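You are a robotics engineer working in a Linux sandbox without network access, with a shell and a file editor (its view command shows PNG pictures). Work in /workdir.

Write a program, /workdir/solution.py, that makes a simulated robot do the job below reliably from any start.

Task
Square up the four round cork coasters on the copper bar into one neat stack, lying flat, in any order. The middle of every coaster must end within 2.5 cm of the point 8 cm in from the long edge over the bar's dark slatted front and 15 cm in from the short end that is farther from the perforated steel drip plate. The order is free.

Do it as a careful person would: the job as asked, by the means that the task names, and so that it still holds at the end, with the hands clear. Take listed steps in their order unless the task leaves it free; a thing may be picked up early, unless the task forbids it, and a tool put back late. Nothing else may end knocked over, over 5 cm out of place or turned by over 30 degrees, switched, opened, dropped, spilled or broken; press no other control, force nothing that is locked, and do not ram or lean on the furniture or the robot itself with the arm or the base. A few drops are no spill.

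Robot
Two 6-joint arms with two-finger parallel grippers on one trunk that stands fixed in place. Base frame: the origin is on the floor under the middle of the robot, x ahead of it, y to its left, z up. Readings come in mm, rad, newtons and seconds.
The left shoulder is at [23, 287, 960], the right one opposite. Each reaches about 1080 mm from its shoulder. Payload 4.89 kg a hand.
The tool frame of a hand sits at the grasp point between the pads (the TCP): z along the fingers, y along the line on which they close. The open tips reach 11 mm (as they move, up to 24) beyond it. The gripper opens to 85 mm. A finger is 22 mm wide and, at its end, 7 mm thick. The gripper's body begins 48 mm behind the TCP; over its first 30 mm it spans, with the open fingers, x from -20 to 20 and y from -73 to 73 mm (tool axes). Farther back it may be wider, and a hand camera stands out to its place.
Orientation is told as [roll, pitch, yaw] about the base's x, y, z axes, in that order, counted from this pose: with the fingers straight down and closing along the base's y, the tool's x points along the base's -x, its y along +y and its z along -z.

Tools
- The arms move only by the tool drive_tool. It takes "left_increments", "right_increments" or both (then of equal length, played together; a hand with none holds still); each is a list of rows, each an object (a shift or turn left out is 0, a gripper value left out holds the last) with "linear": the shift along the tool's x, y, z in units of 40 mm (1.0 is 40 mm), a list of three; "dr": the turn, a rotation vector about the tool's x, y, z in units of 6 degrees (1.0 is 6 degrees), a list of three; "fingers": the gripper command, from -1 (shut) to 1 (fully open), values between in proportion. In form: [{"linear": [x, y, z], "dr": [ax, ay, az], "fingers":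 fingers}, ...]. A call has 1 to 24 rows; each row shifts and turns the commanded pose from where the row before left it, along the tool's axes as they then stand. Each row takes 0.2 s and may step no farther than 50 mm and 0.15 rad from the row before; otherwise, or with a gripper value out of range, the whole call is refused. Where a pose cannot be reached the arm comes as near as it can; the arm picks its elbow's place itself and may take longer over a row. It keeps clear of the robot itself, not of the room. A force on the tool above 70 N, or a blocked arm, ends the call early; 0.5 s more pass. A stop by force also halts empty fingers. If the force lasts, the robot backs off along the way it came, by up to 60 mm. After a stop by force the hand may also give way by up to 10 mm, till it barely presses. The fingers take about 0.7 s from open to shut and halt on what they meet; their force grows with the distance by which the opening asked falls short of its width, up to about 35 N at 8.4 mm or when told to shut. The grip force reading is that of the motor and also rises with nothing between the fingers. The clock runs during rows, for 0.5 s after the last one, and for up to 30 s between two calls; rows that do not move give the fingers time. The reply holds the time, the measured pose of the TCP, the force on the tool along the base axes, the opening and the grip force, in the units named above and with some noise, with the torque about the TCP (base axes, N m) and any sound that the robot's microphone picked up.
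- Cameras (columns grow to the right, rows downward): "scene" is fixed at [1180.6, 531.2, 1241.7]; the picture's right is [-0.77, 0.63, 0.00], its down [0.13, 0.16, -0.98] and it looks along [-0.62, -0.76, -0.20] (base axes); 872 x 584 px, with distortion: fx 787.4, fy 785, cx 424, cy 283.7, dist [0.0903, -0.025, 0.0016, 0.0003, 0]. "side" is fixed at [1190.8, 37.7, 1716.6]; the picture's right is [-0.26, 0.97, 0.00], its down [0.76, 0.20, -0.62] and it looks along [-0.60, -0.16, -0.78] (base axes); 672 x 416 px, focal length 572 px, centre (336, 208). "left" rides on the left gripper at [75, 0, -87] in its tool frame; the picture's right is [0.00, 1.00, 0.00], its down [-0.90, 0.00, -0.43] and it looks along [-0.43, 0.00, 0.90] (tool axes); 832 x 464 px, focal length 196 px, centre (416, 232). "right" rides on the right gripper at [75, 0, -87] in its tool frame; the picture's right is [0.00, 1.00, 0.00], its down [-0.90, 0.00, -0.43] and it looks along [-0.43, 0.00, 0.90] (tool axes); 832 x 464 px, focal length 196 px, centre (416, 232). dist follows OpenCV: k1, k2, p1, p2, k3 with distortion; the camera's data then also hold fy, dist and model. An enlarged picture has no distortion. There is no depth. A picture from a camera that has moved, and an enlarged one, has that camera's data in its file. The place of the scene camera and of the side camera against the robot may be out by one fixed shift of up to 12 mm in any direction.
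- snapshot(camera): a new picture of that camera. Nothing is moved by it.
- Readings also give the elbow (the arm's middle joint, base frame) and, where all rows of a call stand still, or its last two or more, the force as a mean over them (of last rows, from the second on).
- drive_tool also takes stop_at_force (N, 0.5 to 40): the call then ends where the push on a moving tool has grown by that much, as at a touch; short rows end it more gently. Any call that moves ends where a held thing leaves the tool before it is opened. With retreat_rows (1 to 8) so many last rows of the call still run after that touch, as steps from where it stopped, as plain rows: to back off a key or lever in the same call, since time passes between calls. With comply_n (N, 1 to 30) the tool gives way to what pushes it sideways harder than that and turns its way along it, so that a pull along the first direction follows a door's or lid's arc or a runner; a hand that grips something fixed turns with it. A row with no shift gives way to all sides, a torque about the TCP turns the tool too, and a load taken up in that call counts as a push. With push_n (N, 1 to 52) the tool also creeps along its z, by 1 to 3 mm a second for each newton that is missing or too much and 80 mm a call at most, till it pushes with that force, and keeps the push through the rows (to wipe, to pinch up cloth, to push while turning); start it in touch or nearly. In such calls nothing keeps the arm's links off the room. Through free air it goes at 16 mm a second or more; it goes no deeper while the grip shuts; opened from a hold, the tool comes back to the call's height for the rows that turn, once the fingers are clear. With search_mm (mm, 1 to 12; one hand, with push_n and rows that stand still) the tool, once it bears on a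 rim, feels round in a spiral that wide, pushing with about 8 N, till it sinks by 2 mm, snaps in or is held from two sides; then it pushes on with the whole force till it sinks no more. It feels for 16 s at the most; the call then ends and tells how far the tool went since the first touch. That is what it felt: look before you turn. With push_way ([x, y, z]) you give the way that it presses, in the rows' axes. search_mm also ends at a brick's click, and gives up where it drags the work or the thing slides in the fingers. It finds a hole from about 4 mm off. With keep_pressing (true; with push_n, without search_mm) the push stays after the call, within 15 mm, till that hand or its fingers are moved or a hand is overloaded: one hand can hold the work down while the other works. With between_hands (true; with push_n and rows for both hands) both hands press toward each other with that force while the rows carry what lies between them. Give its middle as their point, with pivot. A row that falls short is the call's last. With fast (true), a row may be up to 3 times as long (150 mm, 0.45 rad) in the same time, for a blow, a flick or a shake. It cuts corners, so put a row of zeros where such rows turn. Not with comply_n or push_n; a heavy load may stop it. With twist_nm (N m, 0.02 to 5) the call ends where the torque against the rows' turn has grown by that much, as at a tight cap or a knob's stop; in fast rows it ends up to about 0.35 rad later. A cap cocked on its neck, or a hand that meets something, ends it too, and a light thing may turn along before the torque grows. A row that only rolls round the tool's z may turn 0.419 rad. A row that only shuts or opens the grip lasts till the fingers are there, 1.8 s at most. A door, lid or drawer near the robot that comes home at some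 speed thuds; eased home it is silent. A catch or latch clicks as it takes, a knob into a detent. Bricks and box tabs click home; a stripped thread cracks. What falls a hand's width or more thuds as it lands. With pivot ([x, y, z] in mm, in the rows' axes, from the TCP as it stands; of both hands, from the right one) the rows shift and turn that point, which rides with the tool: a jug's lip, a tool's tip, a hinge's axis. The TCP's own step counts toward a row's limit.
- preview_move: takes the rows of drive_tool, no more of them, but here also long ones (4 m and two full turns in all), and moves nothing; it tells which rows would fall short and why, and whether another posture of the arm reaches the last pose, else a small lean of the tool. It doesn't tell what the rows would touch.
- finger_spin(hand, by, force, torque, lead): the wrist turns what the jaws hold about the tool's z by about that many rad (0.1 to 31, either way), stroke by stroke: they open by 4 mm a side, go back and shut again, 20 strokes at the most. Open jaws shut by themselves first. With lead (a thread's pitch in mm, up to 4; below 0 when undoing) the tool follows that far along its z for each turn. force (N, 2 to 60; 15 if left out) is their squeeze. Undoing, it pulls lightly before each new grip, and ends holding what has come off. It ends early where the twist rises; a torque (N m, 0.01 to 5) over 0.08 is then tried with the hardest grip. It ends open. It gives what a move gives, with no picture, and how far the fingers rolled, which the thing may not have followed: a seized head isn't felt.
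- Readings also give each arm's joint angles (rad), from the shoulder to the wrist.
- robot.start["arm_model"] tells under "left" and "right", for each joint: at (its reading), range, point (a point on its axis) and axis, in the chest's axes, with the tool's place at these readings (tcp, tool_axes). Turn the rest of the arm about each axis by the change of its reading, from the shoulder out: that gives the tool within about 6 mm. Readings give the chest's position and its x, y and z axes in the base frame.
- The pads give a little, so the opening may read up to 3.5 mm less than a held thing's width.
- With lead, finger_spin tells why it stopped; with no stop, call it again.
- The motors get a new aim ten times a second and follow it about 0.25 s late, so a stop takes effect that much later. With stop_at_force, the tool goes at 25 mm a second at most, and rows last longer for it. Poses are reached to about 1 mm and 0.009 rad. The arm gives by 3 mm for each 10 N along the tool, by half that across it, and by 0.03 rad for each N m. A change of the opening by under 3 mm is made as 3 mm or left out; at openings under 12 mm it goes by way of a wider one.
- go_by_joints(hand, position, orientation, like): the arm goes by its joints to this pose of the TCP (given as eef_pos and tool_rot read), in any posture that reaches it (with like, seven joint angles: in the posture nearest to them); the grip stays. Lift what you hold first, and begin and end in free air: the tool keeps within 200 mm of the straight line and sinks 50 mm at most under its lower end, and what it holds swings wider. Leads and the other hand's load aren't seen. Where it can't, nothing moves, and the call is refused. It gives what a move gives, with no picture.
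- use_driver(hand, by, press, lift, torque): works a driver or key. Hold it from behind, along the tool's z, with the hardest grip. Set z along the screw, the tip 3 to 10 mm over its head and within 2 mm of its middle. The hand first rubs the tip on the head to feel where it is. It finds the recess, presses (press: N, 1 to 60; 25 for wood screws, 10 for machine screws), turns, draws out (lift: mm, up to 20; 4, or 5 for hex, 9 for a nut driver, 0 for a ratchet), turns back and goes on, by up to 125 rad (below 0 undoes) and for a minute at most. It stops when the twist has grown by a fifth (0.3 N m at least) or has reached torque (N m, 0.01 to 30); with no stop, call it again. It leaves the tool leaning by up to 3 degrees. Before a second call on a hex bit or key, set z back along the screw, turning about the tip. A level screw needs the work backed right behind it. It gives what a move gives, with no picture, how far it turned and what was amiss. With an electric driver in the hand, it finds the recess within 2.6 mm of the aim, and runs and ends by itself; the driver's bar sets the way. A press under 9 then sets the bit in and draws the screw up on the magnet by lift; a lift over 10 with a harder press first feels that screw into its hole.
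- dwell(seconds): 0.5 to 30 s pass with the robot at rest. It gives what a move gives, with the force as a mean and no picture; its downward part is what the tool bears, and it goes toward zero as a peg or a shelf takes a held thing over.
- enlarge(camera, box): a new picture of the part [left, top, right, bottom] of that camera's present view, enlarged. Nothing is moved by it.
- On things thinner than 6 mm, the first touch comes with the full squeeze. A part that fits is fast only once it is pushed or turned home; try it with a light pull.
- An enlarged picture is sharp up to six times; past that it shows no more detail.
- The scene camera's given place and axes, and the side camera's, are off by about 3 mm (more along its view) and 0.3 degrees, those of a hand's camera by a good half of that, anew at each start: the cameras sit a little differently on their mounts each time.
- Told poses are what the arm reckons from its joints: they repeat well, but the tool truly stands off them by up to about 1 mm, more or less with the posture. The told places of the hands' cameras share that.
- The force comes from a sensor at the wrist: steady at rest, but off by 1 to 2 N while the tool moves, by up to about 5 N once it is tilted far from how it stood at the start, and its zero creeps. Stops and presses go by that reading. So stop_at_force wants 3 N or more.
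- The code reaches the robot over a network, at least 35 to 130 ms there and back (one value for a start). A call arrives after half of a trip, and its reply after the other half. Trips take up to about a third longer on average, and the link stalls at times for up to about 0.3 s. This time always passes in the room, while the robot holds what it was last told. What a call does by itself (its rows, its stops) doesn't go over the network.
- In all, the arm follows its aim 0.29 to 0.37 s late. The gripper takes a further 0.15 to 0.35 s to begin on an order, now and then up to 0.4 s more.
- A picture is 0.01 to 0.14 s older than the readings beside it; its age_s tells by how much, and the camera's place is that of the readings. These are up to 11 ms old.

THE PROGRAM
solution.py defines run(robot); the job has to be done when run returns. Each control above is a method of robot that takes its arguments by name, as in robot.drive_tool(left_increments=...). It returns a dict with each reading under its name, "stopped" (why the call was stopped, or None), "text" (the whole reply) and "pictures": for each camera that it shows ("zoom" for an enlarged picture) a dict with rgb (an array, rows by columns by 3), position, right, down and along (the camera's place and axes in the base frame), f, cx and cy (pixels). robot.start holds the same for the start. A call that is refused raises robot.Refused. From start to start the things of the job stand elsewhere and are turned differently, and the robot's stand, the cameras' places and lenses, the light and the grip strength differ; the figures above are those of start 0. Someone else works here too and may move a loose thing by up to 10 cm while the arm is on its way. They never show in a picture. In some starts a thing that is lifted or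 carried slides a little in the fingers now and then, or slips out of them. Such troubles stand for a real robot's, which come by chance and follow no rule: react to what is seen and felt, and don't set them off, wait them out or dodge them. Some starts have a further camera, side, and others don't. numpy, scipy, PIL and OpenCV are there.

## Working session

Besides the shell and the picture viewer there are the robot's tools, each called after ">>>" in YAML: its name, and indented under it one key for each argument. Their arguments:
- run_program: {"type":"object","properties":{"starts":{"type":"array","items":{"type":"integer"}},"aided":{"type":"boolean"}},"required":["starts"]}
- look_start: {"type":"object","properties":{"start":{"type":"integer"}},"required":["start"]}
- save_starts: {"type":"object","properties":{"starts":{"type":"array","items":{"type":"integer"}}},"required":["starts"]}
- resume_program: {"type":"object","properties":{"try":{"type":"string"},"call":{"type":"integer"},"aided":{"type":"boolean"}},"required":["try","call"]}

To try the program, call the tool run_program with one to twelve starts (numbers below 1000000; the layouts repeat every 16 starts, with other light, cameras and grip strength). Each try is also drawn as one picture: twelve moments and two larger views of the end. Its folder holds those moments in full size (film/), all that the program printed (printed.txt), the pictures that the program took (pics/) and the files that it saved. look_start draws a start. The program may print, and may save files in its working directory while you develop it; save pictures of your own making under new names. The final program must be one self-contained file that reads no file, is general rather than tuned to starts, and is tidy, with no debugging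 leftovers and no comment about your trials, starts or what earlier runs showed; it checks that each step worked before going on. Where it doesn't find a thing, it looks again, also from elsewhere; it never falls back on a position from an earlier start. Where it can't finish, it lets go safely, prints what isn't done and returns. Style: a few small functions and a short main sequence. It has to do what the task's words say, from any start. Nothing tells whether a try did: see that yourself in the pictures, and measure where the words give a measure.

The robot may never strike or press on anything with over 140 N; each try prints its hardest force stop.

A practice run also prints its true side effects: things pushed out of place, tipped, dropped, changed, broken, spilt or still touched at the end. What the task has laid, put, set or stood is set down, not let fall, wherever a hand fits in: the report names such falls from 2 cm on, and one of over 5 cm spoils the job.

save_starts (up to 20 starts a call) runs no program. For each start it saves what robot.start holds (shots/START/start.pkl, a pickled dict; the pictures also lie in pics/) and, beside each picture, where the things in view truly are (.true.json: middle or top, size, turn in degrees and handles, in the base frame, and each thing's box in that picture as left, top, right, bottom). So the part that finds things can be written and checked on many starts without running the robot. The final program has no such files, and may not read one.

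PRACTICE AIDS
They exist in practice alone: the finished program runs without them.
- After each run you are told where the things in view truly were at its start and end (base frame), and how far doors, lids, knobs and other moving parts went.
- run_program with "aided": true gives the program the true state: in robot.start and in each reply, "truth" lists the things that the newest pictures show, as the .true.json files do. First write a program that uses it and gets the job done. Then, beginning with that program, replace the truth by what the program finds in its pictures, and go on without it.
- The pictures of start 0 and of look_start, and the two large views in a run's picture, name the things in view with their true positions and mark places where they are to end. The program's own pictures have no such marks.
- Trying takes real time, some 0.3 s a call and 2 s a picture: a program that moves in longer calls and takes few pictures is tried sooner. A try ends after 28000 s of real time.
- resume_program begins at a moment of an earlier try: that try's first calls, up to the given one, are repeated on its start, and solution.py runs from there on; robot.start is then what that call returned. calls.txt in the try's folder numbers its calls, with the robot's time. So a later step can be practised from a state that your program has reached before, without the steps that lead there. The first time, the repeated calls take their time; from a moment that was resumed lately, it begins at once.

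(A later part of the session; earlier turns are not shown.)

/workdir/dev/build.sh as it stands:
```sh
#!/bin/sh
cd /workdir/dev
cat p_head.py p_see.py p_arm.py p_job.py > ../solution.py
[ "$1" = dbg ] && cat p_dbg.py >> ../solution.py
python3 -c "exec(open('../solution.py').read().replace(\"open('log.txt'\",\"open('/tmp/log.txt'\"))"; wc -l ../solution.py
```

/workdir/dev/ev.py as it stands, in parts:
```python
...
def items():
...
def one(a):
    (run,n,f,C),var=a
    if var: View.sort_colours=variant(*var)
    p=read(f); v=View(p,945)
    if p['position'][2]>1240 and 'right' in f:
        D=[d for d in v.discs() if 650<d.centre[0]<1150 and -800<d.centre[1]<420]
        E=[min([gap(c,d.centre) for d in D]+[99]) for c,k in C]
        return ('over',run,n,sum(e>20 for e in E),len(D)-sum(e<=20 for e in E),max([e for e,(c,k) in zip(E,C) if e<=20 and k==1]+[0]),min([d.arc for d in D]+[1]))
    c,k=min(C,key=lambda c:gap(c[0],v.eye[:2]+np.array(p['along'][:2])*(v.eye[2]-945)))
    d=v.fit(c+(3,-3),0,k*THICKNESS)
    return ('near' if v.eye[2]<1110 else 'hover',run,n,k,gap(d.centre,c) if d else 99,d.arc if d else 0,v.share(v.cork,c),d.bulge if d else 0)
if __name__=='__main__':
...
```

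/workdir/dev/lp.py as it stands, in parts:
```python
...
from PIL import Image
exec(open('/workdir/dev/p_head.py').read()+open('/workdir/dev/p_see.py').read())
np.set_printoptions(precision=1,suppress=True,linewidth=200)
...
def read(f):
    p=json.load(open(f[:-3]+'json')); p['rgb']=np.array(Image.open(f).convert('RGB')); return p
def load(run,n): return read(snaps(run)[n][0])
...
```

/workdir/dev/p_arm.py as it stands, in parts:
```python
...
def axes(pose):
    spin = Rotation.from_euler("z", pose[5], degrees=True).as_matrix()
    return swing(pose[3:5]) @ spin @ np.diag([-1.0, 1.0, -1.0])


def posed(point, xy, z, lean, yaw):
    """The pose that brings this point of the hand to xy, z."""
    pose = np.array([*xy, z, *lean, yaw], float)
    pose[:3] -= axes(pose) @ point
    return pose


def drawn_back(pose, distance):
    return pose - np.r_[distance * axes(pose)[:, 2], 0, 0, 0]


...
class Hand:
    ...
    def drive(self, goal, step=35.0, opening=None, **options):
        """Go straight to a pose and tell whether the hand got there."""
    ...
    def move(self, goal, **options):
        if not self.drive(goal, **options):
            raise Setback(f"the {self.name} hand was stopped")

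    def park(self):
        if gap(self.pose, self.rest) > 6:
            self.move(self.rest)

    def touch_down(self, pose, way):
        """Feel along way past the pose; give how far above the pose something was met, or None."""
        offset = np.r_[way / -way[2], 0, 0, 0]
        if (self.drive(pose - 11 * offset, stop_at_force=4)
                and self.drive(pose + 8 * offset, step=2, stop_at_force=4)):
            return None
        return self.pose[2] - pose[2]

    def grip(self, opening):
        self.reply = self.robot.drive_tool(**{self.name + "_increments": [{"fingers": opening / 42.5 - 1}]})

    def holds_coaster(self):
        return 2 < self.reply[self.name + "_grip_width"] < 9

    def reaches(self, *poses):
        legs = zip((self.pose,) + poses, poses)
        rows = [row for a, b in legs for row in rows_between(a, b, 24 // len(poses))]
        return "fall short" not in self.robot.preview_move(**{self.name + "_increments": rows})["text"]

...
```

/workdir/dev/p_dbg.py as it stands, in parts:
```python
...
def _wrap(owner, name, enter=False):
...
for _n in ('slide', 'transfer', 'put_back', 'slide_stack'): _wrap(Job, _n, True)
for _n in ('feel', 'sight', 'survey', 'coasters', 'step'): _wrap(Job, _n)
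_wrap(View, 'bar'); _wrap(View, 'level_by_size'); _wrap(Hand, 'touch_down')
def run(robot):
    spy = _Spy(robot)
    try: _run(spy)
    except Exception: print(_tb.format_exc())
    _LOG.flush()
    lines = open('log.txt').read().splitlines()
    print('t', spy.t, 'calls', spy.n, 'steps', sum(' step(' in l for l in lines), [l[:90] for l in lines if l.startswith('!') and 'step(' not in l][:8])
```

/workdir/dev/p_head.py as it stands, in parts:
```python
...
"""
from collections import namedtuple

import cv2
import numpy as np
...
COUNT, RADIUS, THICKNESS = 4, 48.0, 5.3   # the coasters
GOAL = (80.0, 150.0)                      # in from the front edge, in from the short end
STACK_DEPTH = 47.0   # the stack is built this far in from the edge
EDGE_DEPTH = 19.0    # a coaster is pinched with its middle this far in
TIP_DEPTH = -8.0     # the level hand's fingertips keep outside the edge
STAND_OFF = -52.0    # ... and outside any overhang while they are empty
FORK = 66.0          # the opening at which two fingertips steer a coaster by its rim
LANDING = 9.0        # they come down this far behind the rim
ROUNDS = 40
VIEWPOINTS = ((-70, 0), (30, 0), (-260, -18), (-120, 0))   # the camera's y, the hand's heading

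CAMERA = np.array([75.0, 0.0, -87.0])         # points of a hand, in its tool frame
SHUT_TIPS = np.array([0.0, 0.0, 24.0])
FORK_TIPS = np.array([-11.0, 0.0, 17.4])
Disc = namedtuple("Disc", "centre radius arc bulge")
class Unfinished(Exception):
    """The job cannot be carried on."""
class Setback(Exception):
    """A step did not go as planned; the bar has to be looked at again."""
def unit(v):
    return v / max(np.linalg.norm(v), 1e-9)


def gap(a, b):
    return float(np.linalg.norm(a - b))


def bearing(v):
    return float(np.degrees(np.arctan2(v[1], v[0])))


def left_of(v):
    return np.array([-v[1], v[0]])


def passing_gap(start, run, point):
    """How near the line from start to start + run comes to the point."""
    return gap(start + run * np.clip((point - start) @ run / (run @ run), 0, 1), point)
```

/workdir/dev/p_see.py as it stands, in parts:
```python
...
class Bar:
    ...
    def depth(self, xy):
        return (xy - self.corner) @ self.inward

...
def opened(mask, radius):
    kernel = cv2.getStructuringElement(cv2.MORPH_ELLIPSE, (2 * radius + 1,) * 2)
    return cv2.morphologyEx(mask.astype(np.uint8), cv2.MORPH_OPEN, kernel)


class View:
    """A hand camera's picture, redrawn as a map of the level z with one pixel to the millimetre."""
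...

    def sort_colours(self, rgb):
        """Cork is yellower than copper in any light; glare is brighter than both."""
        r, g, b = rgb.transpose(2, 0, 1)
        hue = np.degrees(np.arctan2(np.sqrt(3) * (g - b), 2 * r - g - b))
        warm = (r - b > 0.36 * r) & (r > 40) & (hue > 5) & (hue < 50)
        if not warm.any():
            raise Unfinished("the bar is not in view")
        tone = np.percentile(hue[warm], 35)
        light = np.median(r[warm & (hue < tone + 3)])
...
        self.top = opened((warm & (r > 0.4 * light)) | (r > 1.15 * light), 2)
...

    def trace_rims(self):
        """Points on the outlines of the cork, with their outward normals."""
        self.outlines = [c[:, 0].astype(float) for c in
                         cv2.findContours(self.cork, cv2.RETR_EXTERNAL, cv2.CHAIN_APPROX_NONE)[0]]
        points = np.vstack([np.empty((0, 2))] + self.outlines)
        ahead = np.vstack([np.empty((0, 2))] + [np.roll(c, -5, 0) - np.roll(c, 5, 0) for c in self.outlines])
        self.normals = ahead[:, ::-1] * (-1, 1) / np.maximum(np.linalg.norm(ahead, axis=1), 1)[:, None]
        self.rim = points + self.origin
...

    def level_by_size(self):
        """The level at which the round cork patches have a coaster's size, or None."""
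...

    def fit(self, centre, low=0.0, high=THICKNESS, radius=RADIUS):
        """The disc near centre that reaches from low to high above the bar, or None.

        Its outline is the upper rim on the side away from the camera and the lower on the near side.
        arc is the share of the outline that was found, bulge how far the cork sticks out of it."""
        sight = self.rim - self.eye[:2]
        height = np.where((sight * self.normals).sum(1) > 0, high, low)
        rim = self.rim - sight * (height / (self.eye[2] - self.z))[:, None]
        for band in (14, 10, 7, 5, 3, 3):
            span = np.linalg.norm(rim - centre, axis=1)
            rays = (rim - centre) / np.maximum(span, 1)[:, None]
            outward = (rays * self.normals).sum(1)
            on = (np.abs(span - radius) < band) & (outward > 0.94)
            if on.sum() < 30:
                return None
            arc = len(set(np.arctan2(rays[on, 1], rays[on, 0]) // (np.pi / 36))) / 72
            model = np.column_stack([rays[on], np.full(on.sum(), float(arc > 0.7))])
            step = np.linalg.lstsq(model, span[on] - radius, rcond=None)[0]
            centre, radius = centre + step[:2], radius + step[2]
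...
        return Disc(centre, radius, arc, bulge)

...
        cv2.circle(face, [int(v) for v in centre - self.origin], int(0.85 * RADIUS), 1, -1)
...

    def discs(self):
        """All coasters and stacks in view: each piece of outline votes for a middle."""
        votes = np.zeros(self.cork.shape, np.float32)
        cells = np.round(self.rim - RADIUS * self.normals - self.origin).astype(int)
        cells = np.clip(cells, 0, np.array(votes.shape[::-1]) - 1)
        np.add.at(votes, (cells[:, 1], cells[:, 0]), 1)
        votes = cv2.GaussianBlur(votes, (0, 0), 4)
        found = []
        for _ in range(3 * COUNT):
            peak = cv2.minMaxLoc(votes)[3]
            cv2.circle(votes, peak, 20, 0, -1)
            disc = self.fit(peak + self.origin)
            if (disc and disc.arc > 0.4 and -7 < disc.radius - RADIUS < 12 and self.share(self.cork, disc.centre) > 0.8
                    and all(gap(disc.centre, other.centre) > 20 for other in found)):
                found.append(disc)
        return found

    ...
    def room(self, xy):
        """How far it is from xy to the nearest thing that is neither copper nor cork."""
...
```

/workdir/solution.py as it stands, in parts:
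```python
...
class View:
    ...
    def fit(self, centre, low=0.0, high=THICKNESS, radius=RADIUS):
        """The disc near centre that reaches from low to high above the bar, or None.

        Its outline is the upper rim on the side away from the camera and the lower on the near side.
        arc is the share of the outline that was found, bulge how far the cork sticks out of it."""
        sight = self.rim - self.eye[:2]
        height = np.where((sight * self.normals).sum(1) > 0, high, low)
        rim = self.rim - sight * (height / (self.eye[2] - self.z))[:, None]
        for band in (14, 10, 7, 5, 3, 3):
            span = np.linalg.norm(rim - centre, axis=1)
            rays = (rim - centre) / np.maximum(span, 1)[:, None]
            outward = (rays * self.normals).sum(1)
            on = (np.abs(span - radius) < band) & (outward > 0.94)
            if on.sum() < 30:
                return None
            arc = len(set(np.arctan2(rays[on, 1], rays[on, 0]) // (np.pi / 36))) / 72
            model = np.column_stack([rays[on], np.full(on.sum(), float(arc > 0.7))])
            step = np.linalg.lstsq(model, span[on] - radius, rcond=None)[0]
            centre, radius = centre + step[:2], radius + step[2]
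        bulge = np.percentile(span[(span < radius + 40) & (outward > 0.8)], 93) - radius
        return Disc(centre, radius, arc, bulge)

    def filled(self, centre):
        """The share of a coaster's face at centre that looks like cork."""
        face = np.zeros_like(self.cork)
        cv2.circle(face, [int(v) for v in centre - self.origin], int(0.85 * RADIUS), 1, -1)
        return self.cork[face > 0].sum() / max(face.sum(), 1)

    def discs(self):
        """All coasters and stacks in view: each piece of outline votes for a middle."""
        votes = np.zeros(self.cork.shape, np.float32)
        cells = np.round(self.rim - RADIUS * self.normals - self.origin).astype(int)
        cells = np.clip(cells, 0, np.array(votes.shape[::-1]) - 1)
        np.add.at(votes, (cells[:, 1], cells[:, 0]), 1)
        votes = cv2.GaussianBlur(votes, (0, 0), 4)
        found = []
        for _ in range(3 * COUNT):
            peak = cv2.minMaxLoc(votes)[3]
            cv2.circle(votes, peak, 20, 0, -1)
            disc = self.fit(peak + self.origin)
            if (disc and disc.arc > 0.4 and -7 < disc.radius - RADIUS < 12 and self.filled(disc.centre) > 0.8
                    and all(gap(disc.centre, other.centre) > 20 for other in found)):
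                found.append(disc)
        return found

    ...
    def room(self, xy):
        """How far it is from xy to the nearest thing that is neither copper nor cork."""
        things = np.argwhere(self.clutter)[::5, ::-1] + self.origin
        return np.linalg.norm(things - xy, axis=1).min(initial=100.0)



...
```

View /tmp/m1.png

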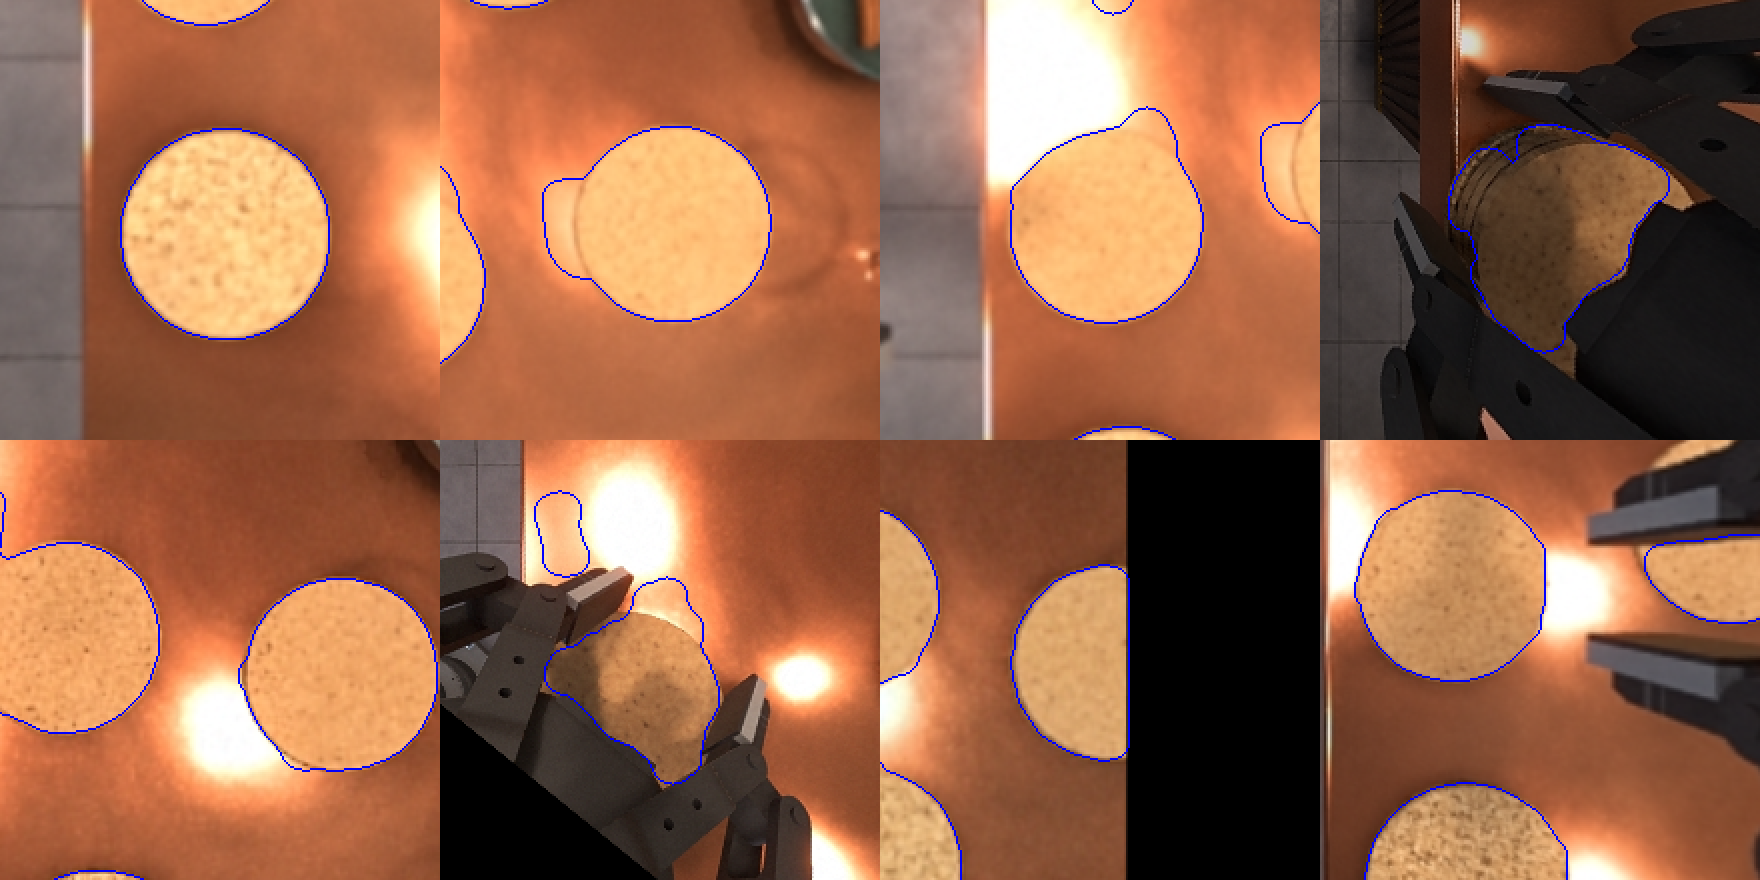

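```bash
cd /workdir/dev; python3 - <<'E'
s=open('p_see.py').read()
a=s.index('    def sort_colours'); b=s.index('    def trace_rims')
s=s[:a]+'''    def sort_colours(self, rgb):
        """Cork is yellower than copper in any light; glare is brighter than both."""
        r, g, b = rgb.transpose(2, 0, 1)
        hue = np.degrees(np.arctan2(np.sqrt(3) * (g - b), 2 * r - g - b))
        warm = (r - b > 0.36 * r) & (r > 40) & (hue > 5) & (hue < 50)
        if not warm.any():
            raise Unfinished("the bar is not in view")
        tone = np.percentile(hue[warm], 35)
        light = np.median(r[warm & (hue < tone + 3)])
        yellow = (r - b > 0.3 * r) & (r > 25) & (hue > tone + 6) & (hue < tone + 26)
        yellow = cv2.medianBlur(yellow.astype(np.uint8), 7)
        self.cork = opened(yellow, 10)
        self.top = opened((warm & (r > 0.4 * light)) | (r > 1.15 * light), 2)
        self.copper = opened(self.top > yellow, 2)
        self.glare = cv2.dilate((r > 245).astype(np.uint8), np.ones((3, 3), np.uint8))
        self.things = np.argwhere(opened((g > r) & (r < light), 2))[::5, ::-1] + self.origin

'''+s[b:]
s=s.replace('''        self.rim = points + self.origin
''','''        self.rim = points + self.origin
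        beyond = np.clip(points + 5 * self.normals, 0, np.array(self.cork.shape[::-1]) - 1).astype(int)
        self.crisp = self.glare[beyond[:, 1], beyond[:, 0]] == 0
''')
s=s.replace("self.glare = cv2.dilate((r > 245).astype(np.uint8), np.ones((3, 3), np.uint8))","self.glare = r > 235")
s=s.replace("self.crisp = self.glare[beyond[:, 1], beyond[:, 0]] == 0","self.crisp = ~self.glare[beyond[:, 1], beyond[:, 0]]")
s=s.replace('''        bulge = np.percentile(span[(span < radius + 40) & (outward > 0.8)], 93) - radius
''','''        bulge = np.percentile(np.append(span[(span < radius + 40) & (outward > 0.8) & self.crisp], radius), 93) - radius
''')
a=s.index('    def filled'); b=s.index('    def discs')
s=s[:a]+'''    def share(self, mask, centre):
        """How much of a coaster's face at centre the mask covers."""
        face = np.zeros_like(mask)
        cv2.circle(face, [int(v) for v in centre - self.origin], int(0.85 * RADIUS), 1, -1)
        return mask[face > 0].sum() / max(face.sum(), 1)

'''+s[b:]
s=s.replace("self.filled(disc.centre) > 0.8","self.share(self.cork, disc.centre) > 0.8")
s=s.replace('''        things = np.argwhere(self.clutter)[::5, ::-1] + self.origin
        return np.linalg.norm(things - xy, axis=1).min(initial=100.0)''','''        return np.linalg.norm(self.things - xy, axis=1).min(initial=100.0)''')
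open('p_see.py','w').write(s)
e=open('ev.py').read().replace("v.filled(d.centre) if d else 0","v.share(v.cork,c)")
open('ev.py','w').write(e)
E
cat > ev2.py <<'E'
exec(open('ev.py').read().split("if __name__")[0])
rows=[]
for run,n,f,C in items():
    p=json.load(open(f[:-3]+'json'))
    if p['position'][2]>1110: continue
    p=read(f); v=View(p,945)
    c,k=min(C,key=lambda c:gap(c[0],v.eye[:2]+np.array(p['along'][:2])*(v.eye[2]-945)))
    u=left_of(np.array(p['right'][:2]))*-1; u=unit(u); s=left_of(u)
    ring=[4*np.array([np.cos(a),np.sin(a)]) for a in np.arange(8)*np.pi/4]
    rows.append([k,min(v.share(v.cork,c+r) for r in ring),max(v.share(v.copper,c+r) for r in ring)]+[v.share(v.copper,c-d) for d in (15*u,20*s,-20*s,30*s,-30*s,-20*u)])
    if rows[-1][2]>0.02: print(run,n,np.round(rows[-1],2).tolist())
R=np.array(rows); np.set_printoptions(precision=3)
for q in (0,5,50,95,100): print(q,np.percentile(R,q,axis=0))
E
OMP_NUM_THREADS=1 python3 ev2.py; OMP_NUM_THREADS=1 python3 ev.py "[None]"
```

```text
0 [1.    0.4   0.    0.    0.    0.    0.003 0.001 0.   ]
5 [1.    0.442 0.    0.025 0.001 0.002 0.006 0.004 0.   ]
50 [1.    0.627 0.    0.08  0.016 0.021 0.034 0.044 0.   ]
95 [4.    1.    0.007 0.133 0.132 0.095 0.279 0.194 0.146]
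100 [4.    1.    0.012 0.149 0.196 0.17  0.352 0.316 0.199]
335
None over 137 miss [('008_start22', 4)] extra [] err 4.9 arc [0.61, 0.72]
    hover one 49 err [1.8, 2.8, 3.0] arc [0.88, 0.9] fill 1.00 bulge 8.7 ('008_start26', 100)
    hover stack 47 err [2.6, 5.3, 6.1] arc [0.88, 0.93] fill 1.00 bulge 3.1 ('008_start22', 197)
    near one 90 err [2.9, 5.6, 7.4] arc [0.24, 0.29] fill 0.47 bulge 2.6 ('008_start23', 46)
    near stack 12 err [1.7, 3.2, 3.4] arc [0.35, 0.39] fill 0.98 bulge 5.4 ('008_start23', 208)
```

```bash
cd /workdir/dev; python3 - <<'E'
s=open('p_see.py').read()
s=s.replace('''        if not warm.any():
            raise Unfinished("the bar is not in view")
        tone = np.percentile(hue[warm], 35)
        light = np.median(r[warm & (hue < tone + 3)])
''','''        tone = np.percentile(hue[warm], 35) if warm.any() else 0.0
        light = np.median(r[warm & (hue < tone + 3)]) if warm.any() else 255.0
''')
s=s.replace("        self.copper = opened(self.top > yellow, 2)\n","")
a=s.index('    def share'); b=s.index('    def discs')
s=s[:a]+'''    def filled(self, centre):
        """The share of a coaster's face at centre that looks like cork."""
        face = np.zeros_like(self.cork)
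        cv2.circle(face, [int(v) for v in centre - self.origin], int(0.85 * RADIUS), 1, -1)
        return self.cork[face > 0].sum() / max(face.sum(), 1)

    def expect(self, centre, within, low=0.0, high=THICKNESS):
        """The disc that has to lie near centre."""
        disc = self.fit(centre, low, high)
        if not disc or disc.arc < 0.17 or gap(disc.centre, centre) > within or self.filled(disc.centre) < 0.35:
            raise Setback("a coaster is not where it was expected")
        return disc

'''+s[b:]
s=s.replace("self.share(self.cork, disc.centre) > 0.8","self.filled(disc.centre) > 0.8")
s=s.replace('''        bulge = np.percentile(np.append(span[(span < radius + 40) & (outward > 0.8) & self.crisp], radius), 93) - radius
        return Disc(centre, radius, arc, bulge)''','''        around = (span < radius + 40) & (outward > 0.8) & self.crisp
        return Disc(centre, radius, arc, np.percentile(np.append(span[around] - radius, 0), 93))''')
s=s.replace('"""Points on the outlines of the cork, with their outward normals."""','"""Points on the outlines of the cork, their outward normals, and whether they are clear of glare."""')
s=s.replace("def fit(self, centre, low=0.0, high=THICKNESS, radius=RADIUS):","def fit(self, centre, low=0.0, high=THICKNESS):")
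s=s.replace("        for band in (14, 10, 7, 5, 3, 3):","        radius = RADIUS\n        for band in (14, 10, 7, 5, 3, 3):")
open('p_see.py','w').write(s)
e=open('ev.py').read().replace("v.share(v.cork,c)","v.filled(c)"); open('ev.py','w').write(e)

s=open('p_arm.py').read()
a=s.index('    def touch_down'); b=s.index('    def grip')
s=s[:a]+'''    def touch_down(self, pose, above, below):
        """Feel along the fingers, slowly from this far above the pose to this far below it.
        Give the height over the pose at which something was met, or None."""
        slope = -axes(pose)[2, 2]
        self.move(drawn_back(pose, (above + 30) / slope))
        if (self.drive(drawn_back(pose, above / slope), stop_at_force=4)
                and self.drive(drawn_back(pose, -below / slope), step=2, stop_at_force=4)):
            return None
        return self.pose[2] - pose[2]

'''+s[b:]
open('p_arm.py','w').write(s)
d=open('p_dbg.py').read()
d=d.replace("('feel', 'sight', 'survey'","('feel', 'survey'").replace("_wrap(View, 'bar');","_wrap(View, 'bar'); _wrap(View, 'expect');")
d=d.replace("[l[:90] for l in lines if l.startswith('!') and 'step(' not in l][:8])","[l[2:].split('(')[0]+':'+l.split('Setback')[-1][-22:] for l in lines if l.startswith('! slide(') or l.startswith('! transfer(') or l.startswith('! survey(')][:6])")
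open('p_dbg.py','w').write(d)
E
cat > p_job.py <<'E'

# ---------------------------------------------------------------- planning a slide

class Stroke:
    """A straight slide of a coaster or a stack between two fingertips, the hand leaning over it by tilt."""

    def __init__(self, hand, centre, target, height, tilt):
        self.hand, self.centre, self.target, self.height, self.tilt = hand, centre, target, height, tilt
        self.way = unit(target - centre)
        self.yaw = bearing(self.way)
        self.setback = np.sqrt(RADIUS ** 2 - (FORK / 2) ** 2) + (height - 3.3) * np.tan(np.radians(tilt))

    def pose(self, centre, z, behind=0.0):
        tips = centre - (self.setback + behind) * self.way
        return posed(FORK_TIPS, tips, z, -self.tilt * self.way, self.yaw)

    def flanks(self, back, wide):
        return [self.centre - back * self.way + side * wide * left_of(self.way) for side in (-1, 1)]

    def is_free(self, others):
        """Whether the coaster and both fingers pass all the other coasters."""
        run = self.target - self.centre
        fingers = self.flanks(47, 38) + self.flanks(47 if self.tilt > 30 else 62, 38)
        return all(passing_gap(self.centre, run, other) > min(2 * RADIUS + 6, gap(self.centre, other) - 1)
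                   and min(passing_gap(finger, run, other) for finger in fingers) > RADIUS + 12
                   for other in others)

    def cost(self, bar, view):
        """Short slides are best, and those that keep the hand out of the crowded back of the bar."""
        deepest = max(bar.depth(point) for point in self.flanks(61, 40) + self.flanks(16, 73))
        cramped = sum(max(0, 25 - view.room(tip)) for tip in self.flanks(55, 38) if bar.depth(tip) > 150)
        return gap(self.centre, self.target) + 15 * max(0, deepest - 240) + 40 * cramped

    def find_yaw(self, z):
        """Wind the wrist the way round that reaches the whole slide; False if neither way does."""
        for self.yaw in (bearing(self.way), bearing(self.way) - 360 * np.sign(bearing(self.way))):
            start = self.pose(self.centre, z, LANDING + 6)
            if abs(self.yaw) < 230 and self.hand.reaches(drawn_back(start, 110), start, self.pose(self.target, z)):
                return True
        return False


# ---------------------------------------------------------------- the job

class Job:
    def __init__(self, robot):
        self.left = Hand(robot, "left", (520, 380, 1160, 20, 0, 90))
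        self.right = Hand(robot, "right", (520, -380, 1160, 10, 0, 90))
        self.bar = self.view = self.stack = None
        self.stacked = 0   # how many coasters the stack has; 0 when it has to be counted anew
        self.chance = np.random.default_rng(0)

    # ------------------------------------------------------------ looking and feeling

    def look(self, x, y, z, heading):
        """Take a picture straight down with the right hand's camera at this place."""
        self.left.park()
        self.right.drive(posed(CAMERA, (x, y), z, 20 * toward(heading), heading + 180), opening=FORK)
        return self.right.picture()

    def overviews(self):
        """Views from over the front edge, from one place after another."""
        for y, heading in VIEWPOINTS:
            x = self.bar.place(25, self.bar.corner[1] - y)[0]
            yield View(self.look(x, y, self.bar.z + 310, heading), self.bar.z)

    def coasters(self, view):
        return [disc for disc in view.discs()
                if -20 < self.bar.depth(disc.centre) < 400 and -20 < self.bar.length(disc.centre) < 1200]

    def feel(self, xy, highest):
        """The height over the bar of what lies at xy. The left hand ends above it."""
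        pose = posed(SHUT_TIPS, xy, self.bar.z, (0, 0), 0)
        self.right.park()
        self.left.move(drawn_back(pose, 130), opening=20)
        height = self.left.touch_down(pose, highest + 6, 18)
        self.left.move(drawn_back(pose, 130))
        if height is None:
            raise Setback("the bar's top was not felt")
        return height

    def find_bar(self):
        """Find the bar roughly, feel its height at a bare spot, then measure it from above."""
        self.right.park()
        for y, heading in VIEWPOINTS:
            picture = self.look(660, y, 1300, heading)
            z = View(picture, picture["position"][2] - 350).level_by_size()
            view = z and View(picture, z)
            self.bar = view and view.bar()
            if self.bar:
                break
        else:
            raise Unfinished("the bar was not found")
        middles = [disc.centre for disc in self.coasters(view)]
        spots = [self.bar.place(45, length) for length in range(75, 300, 25)]
        self.bar.z += self.feel(max(spots, key=lambda spot: min([gap(spot, xy) for xy in middles] + [130])), 10)
        self.bar = next(filter(None, (view.bar() for view in self.overviews())), None)
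        if not self.bar:
            raise Unfinished("the bar's corner was not found")

    def inspect(self, centre):
        """Count the stack's coasters by its height, and see from above how it lies."""
        top = self.feel(centre, COUNT * THICKNESS)
        stack = View(self.left.picture(), self.bar.z).expect(centre, 30, high=top)
        if stack.bulge > NEAT:   # glare can pass for cork, but it moves with the camera
            self.left.move(self.left.pose + (0, 45, 20, 0, 0, 0))
            again = View(self.left.picture(), self.bar.z).expect(centre, 30, high=top)
            stack = min(stack, again, key=lambda disc: disc.bulge)
        self.stack, self.stacked = stack, int(round(top / THICKNESS))

    def survey(self):
        """Bring the stack up to date and give the middles of the loose coasters."""
        loose = []
        for self.view in self.overviews():
            discs = self.coasters(self.view)
            if not discs:
                continue
            foot = min(discs, key=lambda disc: gap(disc.centre, self.bar.place(*GOAL)))
            loose = [disc.centre for disc in discs if disc is not foot
                     and (gap(disc.centre, foot.centre) > 42 or self.overhangs(disc.centre))]
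            if len(loose) == COUNT - 1:
                self.stack, self.stacked = foot._replace(bulge=0.0), 1
            elif not self.stacked or len(loose) + self.stacked != COUNT or gap(foot.centre, self.stack.centre) > 18:
                self.inspect(foot.centre)
                self.stacked = max(1, self.stacked - sum(gap(xy, foot.centre) < RADIUS + 8 for xy in loose))
            if len(loose) + self.stacked == COUNT:
                return loose
        if not loose:
            raise Unfinished("not all four of them were found")
        return loose

    def overhangs(self, xy):
        return self.bar.depth(xy) < EDGE_DEPTH + 9

    # ------------------------------------------------------------ sliding

    def strokes(self, centre, targets, others, hands, tilts, height):
        """Free slides of one coaster or stack with their costs, and whether they end at a target.
        targets holds places with a cost each; a step aside is the last resort."""
        bar = self.bar
        steps = [centre + 60 * toward(angle) for angle in range(0, 360, 20)]
        ends = [(place, cost, True) for place, cost in targets]
        for step in steps:
            if 40 < bar.depth(step) < max(bar.depth(centre), 130) and bar.length(step) > 70:
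                onward = min(cost + gap(step, place) + 1000 * (not Stroke(None, step, place, height, tilts[0]).is_free(others))
                             for place, cost in targets)
                ends.append((step, 1500 + onward, False))
        for (end, cost, final), tilt in product(ends, tilts):
            strokes = [Stroke(hand, centre, end, height, tilt) for hand in hands]
            if tilt * strokes[0].way @ bar.inward < 12 and strokes[0].is_free(others):
                cost += strokes[0].cost(bar, self.view) + 150 * tilts.index(tilt) + self.chance.uniform(0, 30)
                yield from ((cost + 300 * rank, stroke, final) for rank, stroke in enumerate(strokes))

    def choose(self, strokes, usable):
        """The cheapest slide that its hand can reach and that does not end at a useless target."""
        for _, stroke, final in sorted(strokes, key=lambda option: option[0]):
            if (not final or usable(stroke.target)) and stroke.find_yaw(self.bar.z):
                return stroke
        raise Unfinished("a coaster cannot be reached or has no free way")

    def slide(self, stroke, landing=LANDING):
        """Set two fingertips down behind the rim and steer it to the target, checking on the way."""
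        hand, z, height = stroke.hand, self.bar.z, stroke.height
        (self.left if hand is self.right else self.right).park()
        hand.move(drawn_back(stroke.pose(stroke.centre, z, landing), 110), opening=FORK)
        centre = View(hand.picture(), z).expect(stroke.centre, 15, high=height).centre
        try:
            met = hand.touch_down(stroke.pose(centre, z, landing), 11, 8)
            if met is not None and met > 3:
                raise Setback("the fingers came down on something")
            level = z + 1.3 + (0.5 if met is None else max(met, -1.5))
            hand.move(stroke.pose(centre, level, landing))
            for stop in np.linspace(centre, stroke.target, 2 + int(gap(centre, stroke.target) / 80))[1:]:
                View(hand.picture(), z).expect(centre, 6 + 0.8 * height, high=height)
                hand.move(stroke.pose(stop, level), step=12, stop_at_force=10)
                centre = stop
        finally:
            hand.drive(hand.pose + np.r_[-6 * stroke.way, 2, 0, 0, 0], step=4)
            hand.drive(hand.pose + (0, 0, 25, 0, 0, 0), step=15)
            hand.drive(drawn_back(hand.pose, 90))

    def slide_stack(self, loose):
        """Slide the stack to its goal if it is whole, else to the edge. Upright fingers square it."""
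        stack, goal = self.stack, self.bar.place(*GOAL)
        if not loose and gap(stack.centre, goal) > 22:
            targets, usable = [(goal, 0)], lambda xy: True
        else:
            places = [(self.bar.place(STACK_DEPTH, GOAL[1] + shift), 3 * shift) for shift in range(0, 150, 15)]
            targets, usable = [(xy, cost) for xy, cost in places if gap(xy, stack.centre) > 22], self.can_pinch
        tilts = (45, 0) if self.stacked == 1 else (0, 20, 45)
        self.right.park()
        strokes = self.strokes(stack.centre, targets, loose, (self.left, self.right), tilts, self.stacked * THICKNESS)
        stroke = self.choose(strokes, usable)
        self.stacked = 0
        self.slide(stroke, LANDING + max(stack.bulge, 0))

    def slide_to_edge(self, loose):
        """Slide the loose coaster that is easiest to get until it overhangs the edge."""
        foot, strokes = self.stack.centre, []
        targets = [(self.bar.place(EDGE_DEPTH, self.bar.length(foot) + shift), 0.8 * shift)
                   for shift in range(125, 600, 10)]
        for centre in loose:
            others = [foot] + [other for other in loose if other is not centre]
            away = [(xy, cost) for xy, cost in targets if gap(xy, centre) > 8]
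            strokes += self.strokes(centre, away, others, (self.right, self.left), (45, 0), THICKNESS)
        self.slide(self.choose(strokes, self.can_pinch))

    # ------------------------------------------------------------ stacking

    def level_pose(self, depth, length, height):
        """The left hand pointing at the bar's edge and closing up and down, with its tips at this place."""
        bar = self.bar
        return posed(SHUT_TIPS, bar.place(depth, length), bar.z + height, 90 * bar.inward, bearing(bar.inward) + 90)

    def can_pinch(self, xy):
        length = self.bar.length(xy)
        return self.left.reaches(self.level_pose(STAND_OFF, min(length, 250), 40),
                                 self.level_pose(STAND_OFF, length, 3), self.level_pose(TIP_DEPTH, length, 3))

    def grip_height(self, length):
        """The height at which to take or leave an overhanging coaster: on the stack or on the bar."""
        on_stack = abs(length - self.bar.length(self.stack.centre)) < 2 * RADIUS - 4
        return 3.5 + on_stack * (self.stacked * THICKNESS + 0.5)

    def pinch(self, centre):
        """Take an overhanging coaster by its faces and lift it a little."""
        hand, length = self.left, self.bar.length(centre)
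        tips, height = min(TIP_DEPTH, self.bar.depth(centre) - 27), self.grip_height(length)
        hand.move(self.level_pose(STAND_OFF, length, height), opening=26 + 2 * height)
        hand.move(self.level_pose(tips, length, height), stop_at_force=6)
        hand.grip(0)
        if not hand.holds_coaster():
            raise Setback("the pinch missed")
        View(self.right.picture(), self.bar.z).expect(centre, 10 + height, height - 3.5, height + 2)
        hand.move(self.level_pose(tips, length, height + 8), step=5)

    def lay(self, source):
        """Carry the coaster low along the edge, its middle over the bar, and lower it on the stack."""
        hand, bar, at = self.left, self.bar, self.level_pose
        home = bar.length(self.stack.centre)
        beside, height = home + np.clip(source - home, -110, 110), self.grip_height(home)
        tips = min(TIP_DEPTH, bar.depth(self.stack.centre) - RADIUS - 8)
        hand.move(at(TIP_DEPTH, beside, self.grip_height(source) + 8), step=15)
        hand.move(at(tips, beside, height + 5), step=8)
        hand.move(at(tips, home, height + 5), step=15)
        view = View(self.right.picture(), bar.z)
        stack = view.expect(self.stack.centre, 12, high=height - 3.5)
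        held = view.expect(bar.place(tips + 27, home), 25, height + 2, height + 8)
        hand.move(at(tips, home + bar.length(stack.centre) - bar.length(held.centre), height), step=3)

    def put_back(self, source):
        """Return a coaster that is still held, or lower the fingers clear of one that has slipped."""
        hand, bar = self.left, self.bar
        tips = hand.pose[:2] + SHUT_TIPS[2] * bar.inward
        length = source if hand.holds_coaster() else bar.length(tips)
        hand.drive(self.level_pose(bar.depth(tips), length, hand.pose[2] - bar.z), step=15)
        hand.drive(self.level_pose(bar.depth(tips), length, self.grip_height(length)), step=3, stop_at_force=6)

    def transfer(self, centre):
        """Move an overhanging coaster onto the stack and push it flush."""
        hand, source, home = self.left, self.bar.length(centre), self.bar.length(self.stack.centre)
        flush = self.level_pose(self.bar.depth(self.stack.centre) - RADIUS + 1.5, home, self.grip_height(home) - 1)
        hand.move(self.level_pose(STAND_OFF, home, 40), opening=30)
        try:
            self.pinch(centre)
            self.lay(source)
        except Exception:
            self.put_back(source)
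            raise
        finally:
            self.stacked = 0
            hand.grip(18)
            hand.drive(drawn_back(hand.pose, 45), step=10)
        hand.grip(0)
        hand.move(drawn_back(flush, 45))
        hand.drive(flush, stop_at_force=6)
        hand.move(drawn_back(flush, 50))

    # ------------------------------------------------------------ the order of the steps

    def step(self):
        """Look, do the next thing, and tell whether the job is done."""
        if self.stack is None:
            self.find_bar()
        loose = self.survey()
        middle, neat = self.stack.centre, self.stack.bulge < NEAT
        if not loose and neat and gap(middle, self.bar.place(*GOAL)) < 12:
            return True
        at_edge = 35 < self.bar.depth(middle) < 55 and 70 < self.bar.length(middle) < 300
        ready = [xy for xy in loose if self.overhangs(xy) and (neat or gap(xy, middle) < 2 * RADIUS)
                 and self.can_pinch(xy)]
        if not (loose and at_edge and (neat or ready) and self.can_pinch(middle)):
            self.slide_stack(loose)
        elif ready:
            self.transfer(min(ready, key=lambda xy: gap(xy, middle)))
        else:
            self.slide_to_edge(loose)
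        return False

    def finish(self):
        trouble = "it took too many steps"
        for _ in range(ROUNDS):
            try:
                if self.step():
                    return
            except Setback as setback:
                trouble = setback
        raise Unfinished(trouble)


def run(robot):
    job = Job(robot)
    try:
        job.finish()
    except (Unfinished, robot.Refused) as trouble:
        print(f"The coasters are not stacked at their place: {trouble}.")
    for hand in (job.left, job.right):
        hand.drive(hand.rest)
E
python3 - <<'E'
s=open('p_head.py').read()
s=s.replace("from collections import namedtuple\n","from collections import namedtuple\nfrom itertools import product\n")
s=s.replace("ROUNDS = 40\n","NEAT = 6.0           # nothing sticks out of a neat stack by more than this\nROUNDS = 40\n")
s=s.replace("def left_of(v):","def toward(angle):\n    return np.array([np.cos(np.radians(angle)), np.sin(np.radians(angle))])\n\n\ndef left_of(v):")
open('p_head.py','w').write(s)
E
./build.sh dbg
```

```text
688 ../solution.py
```

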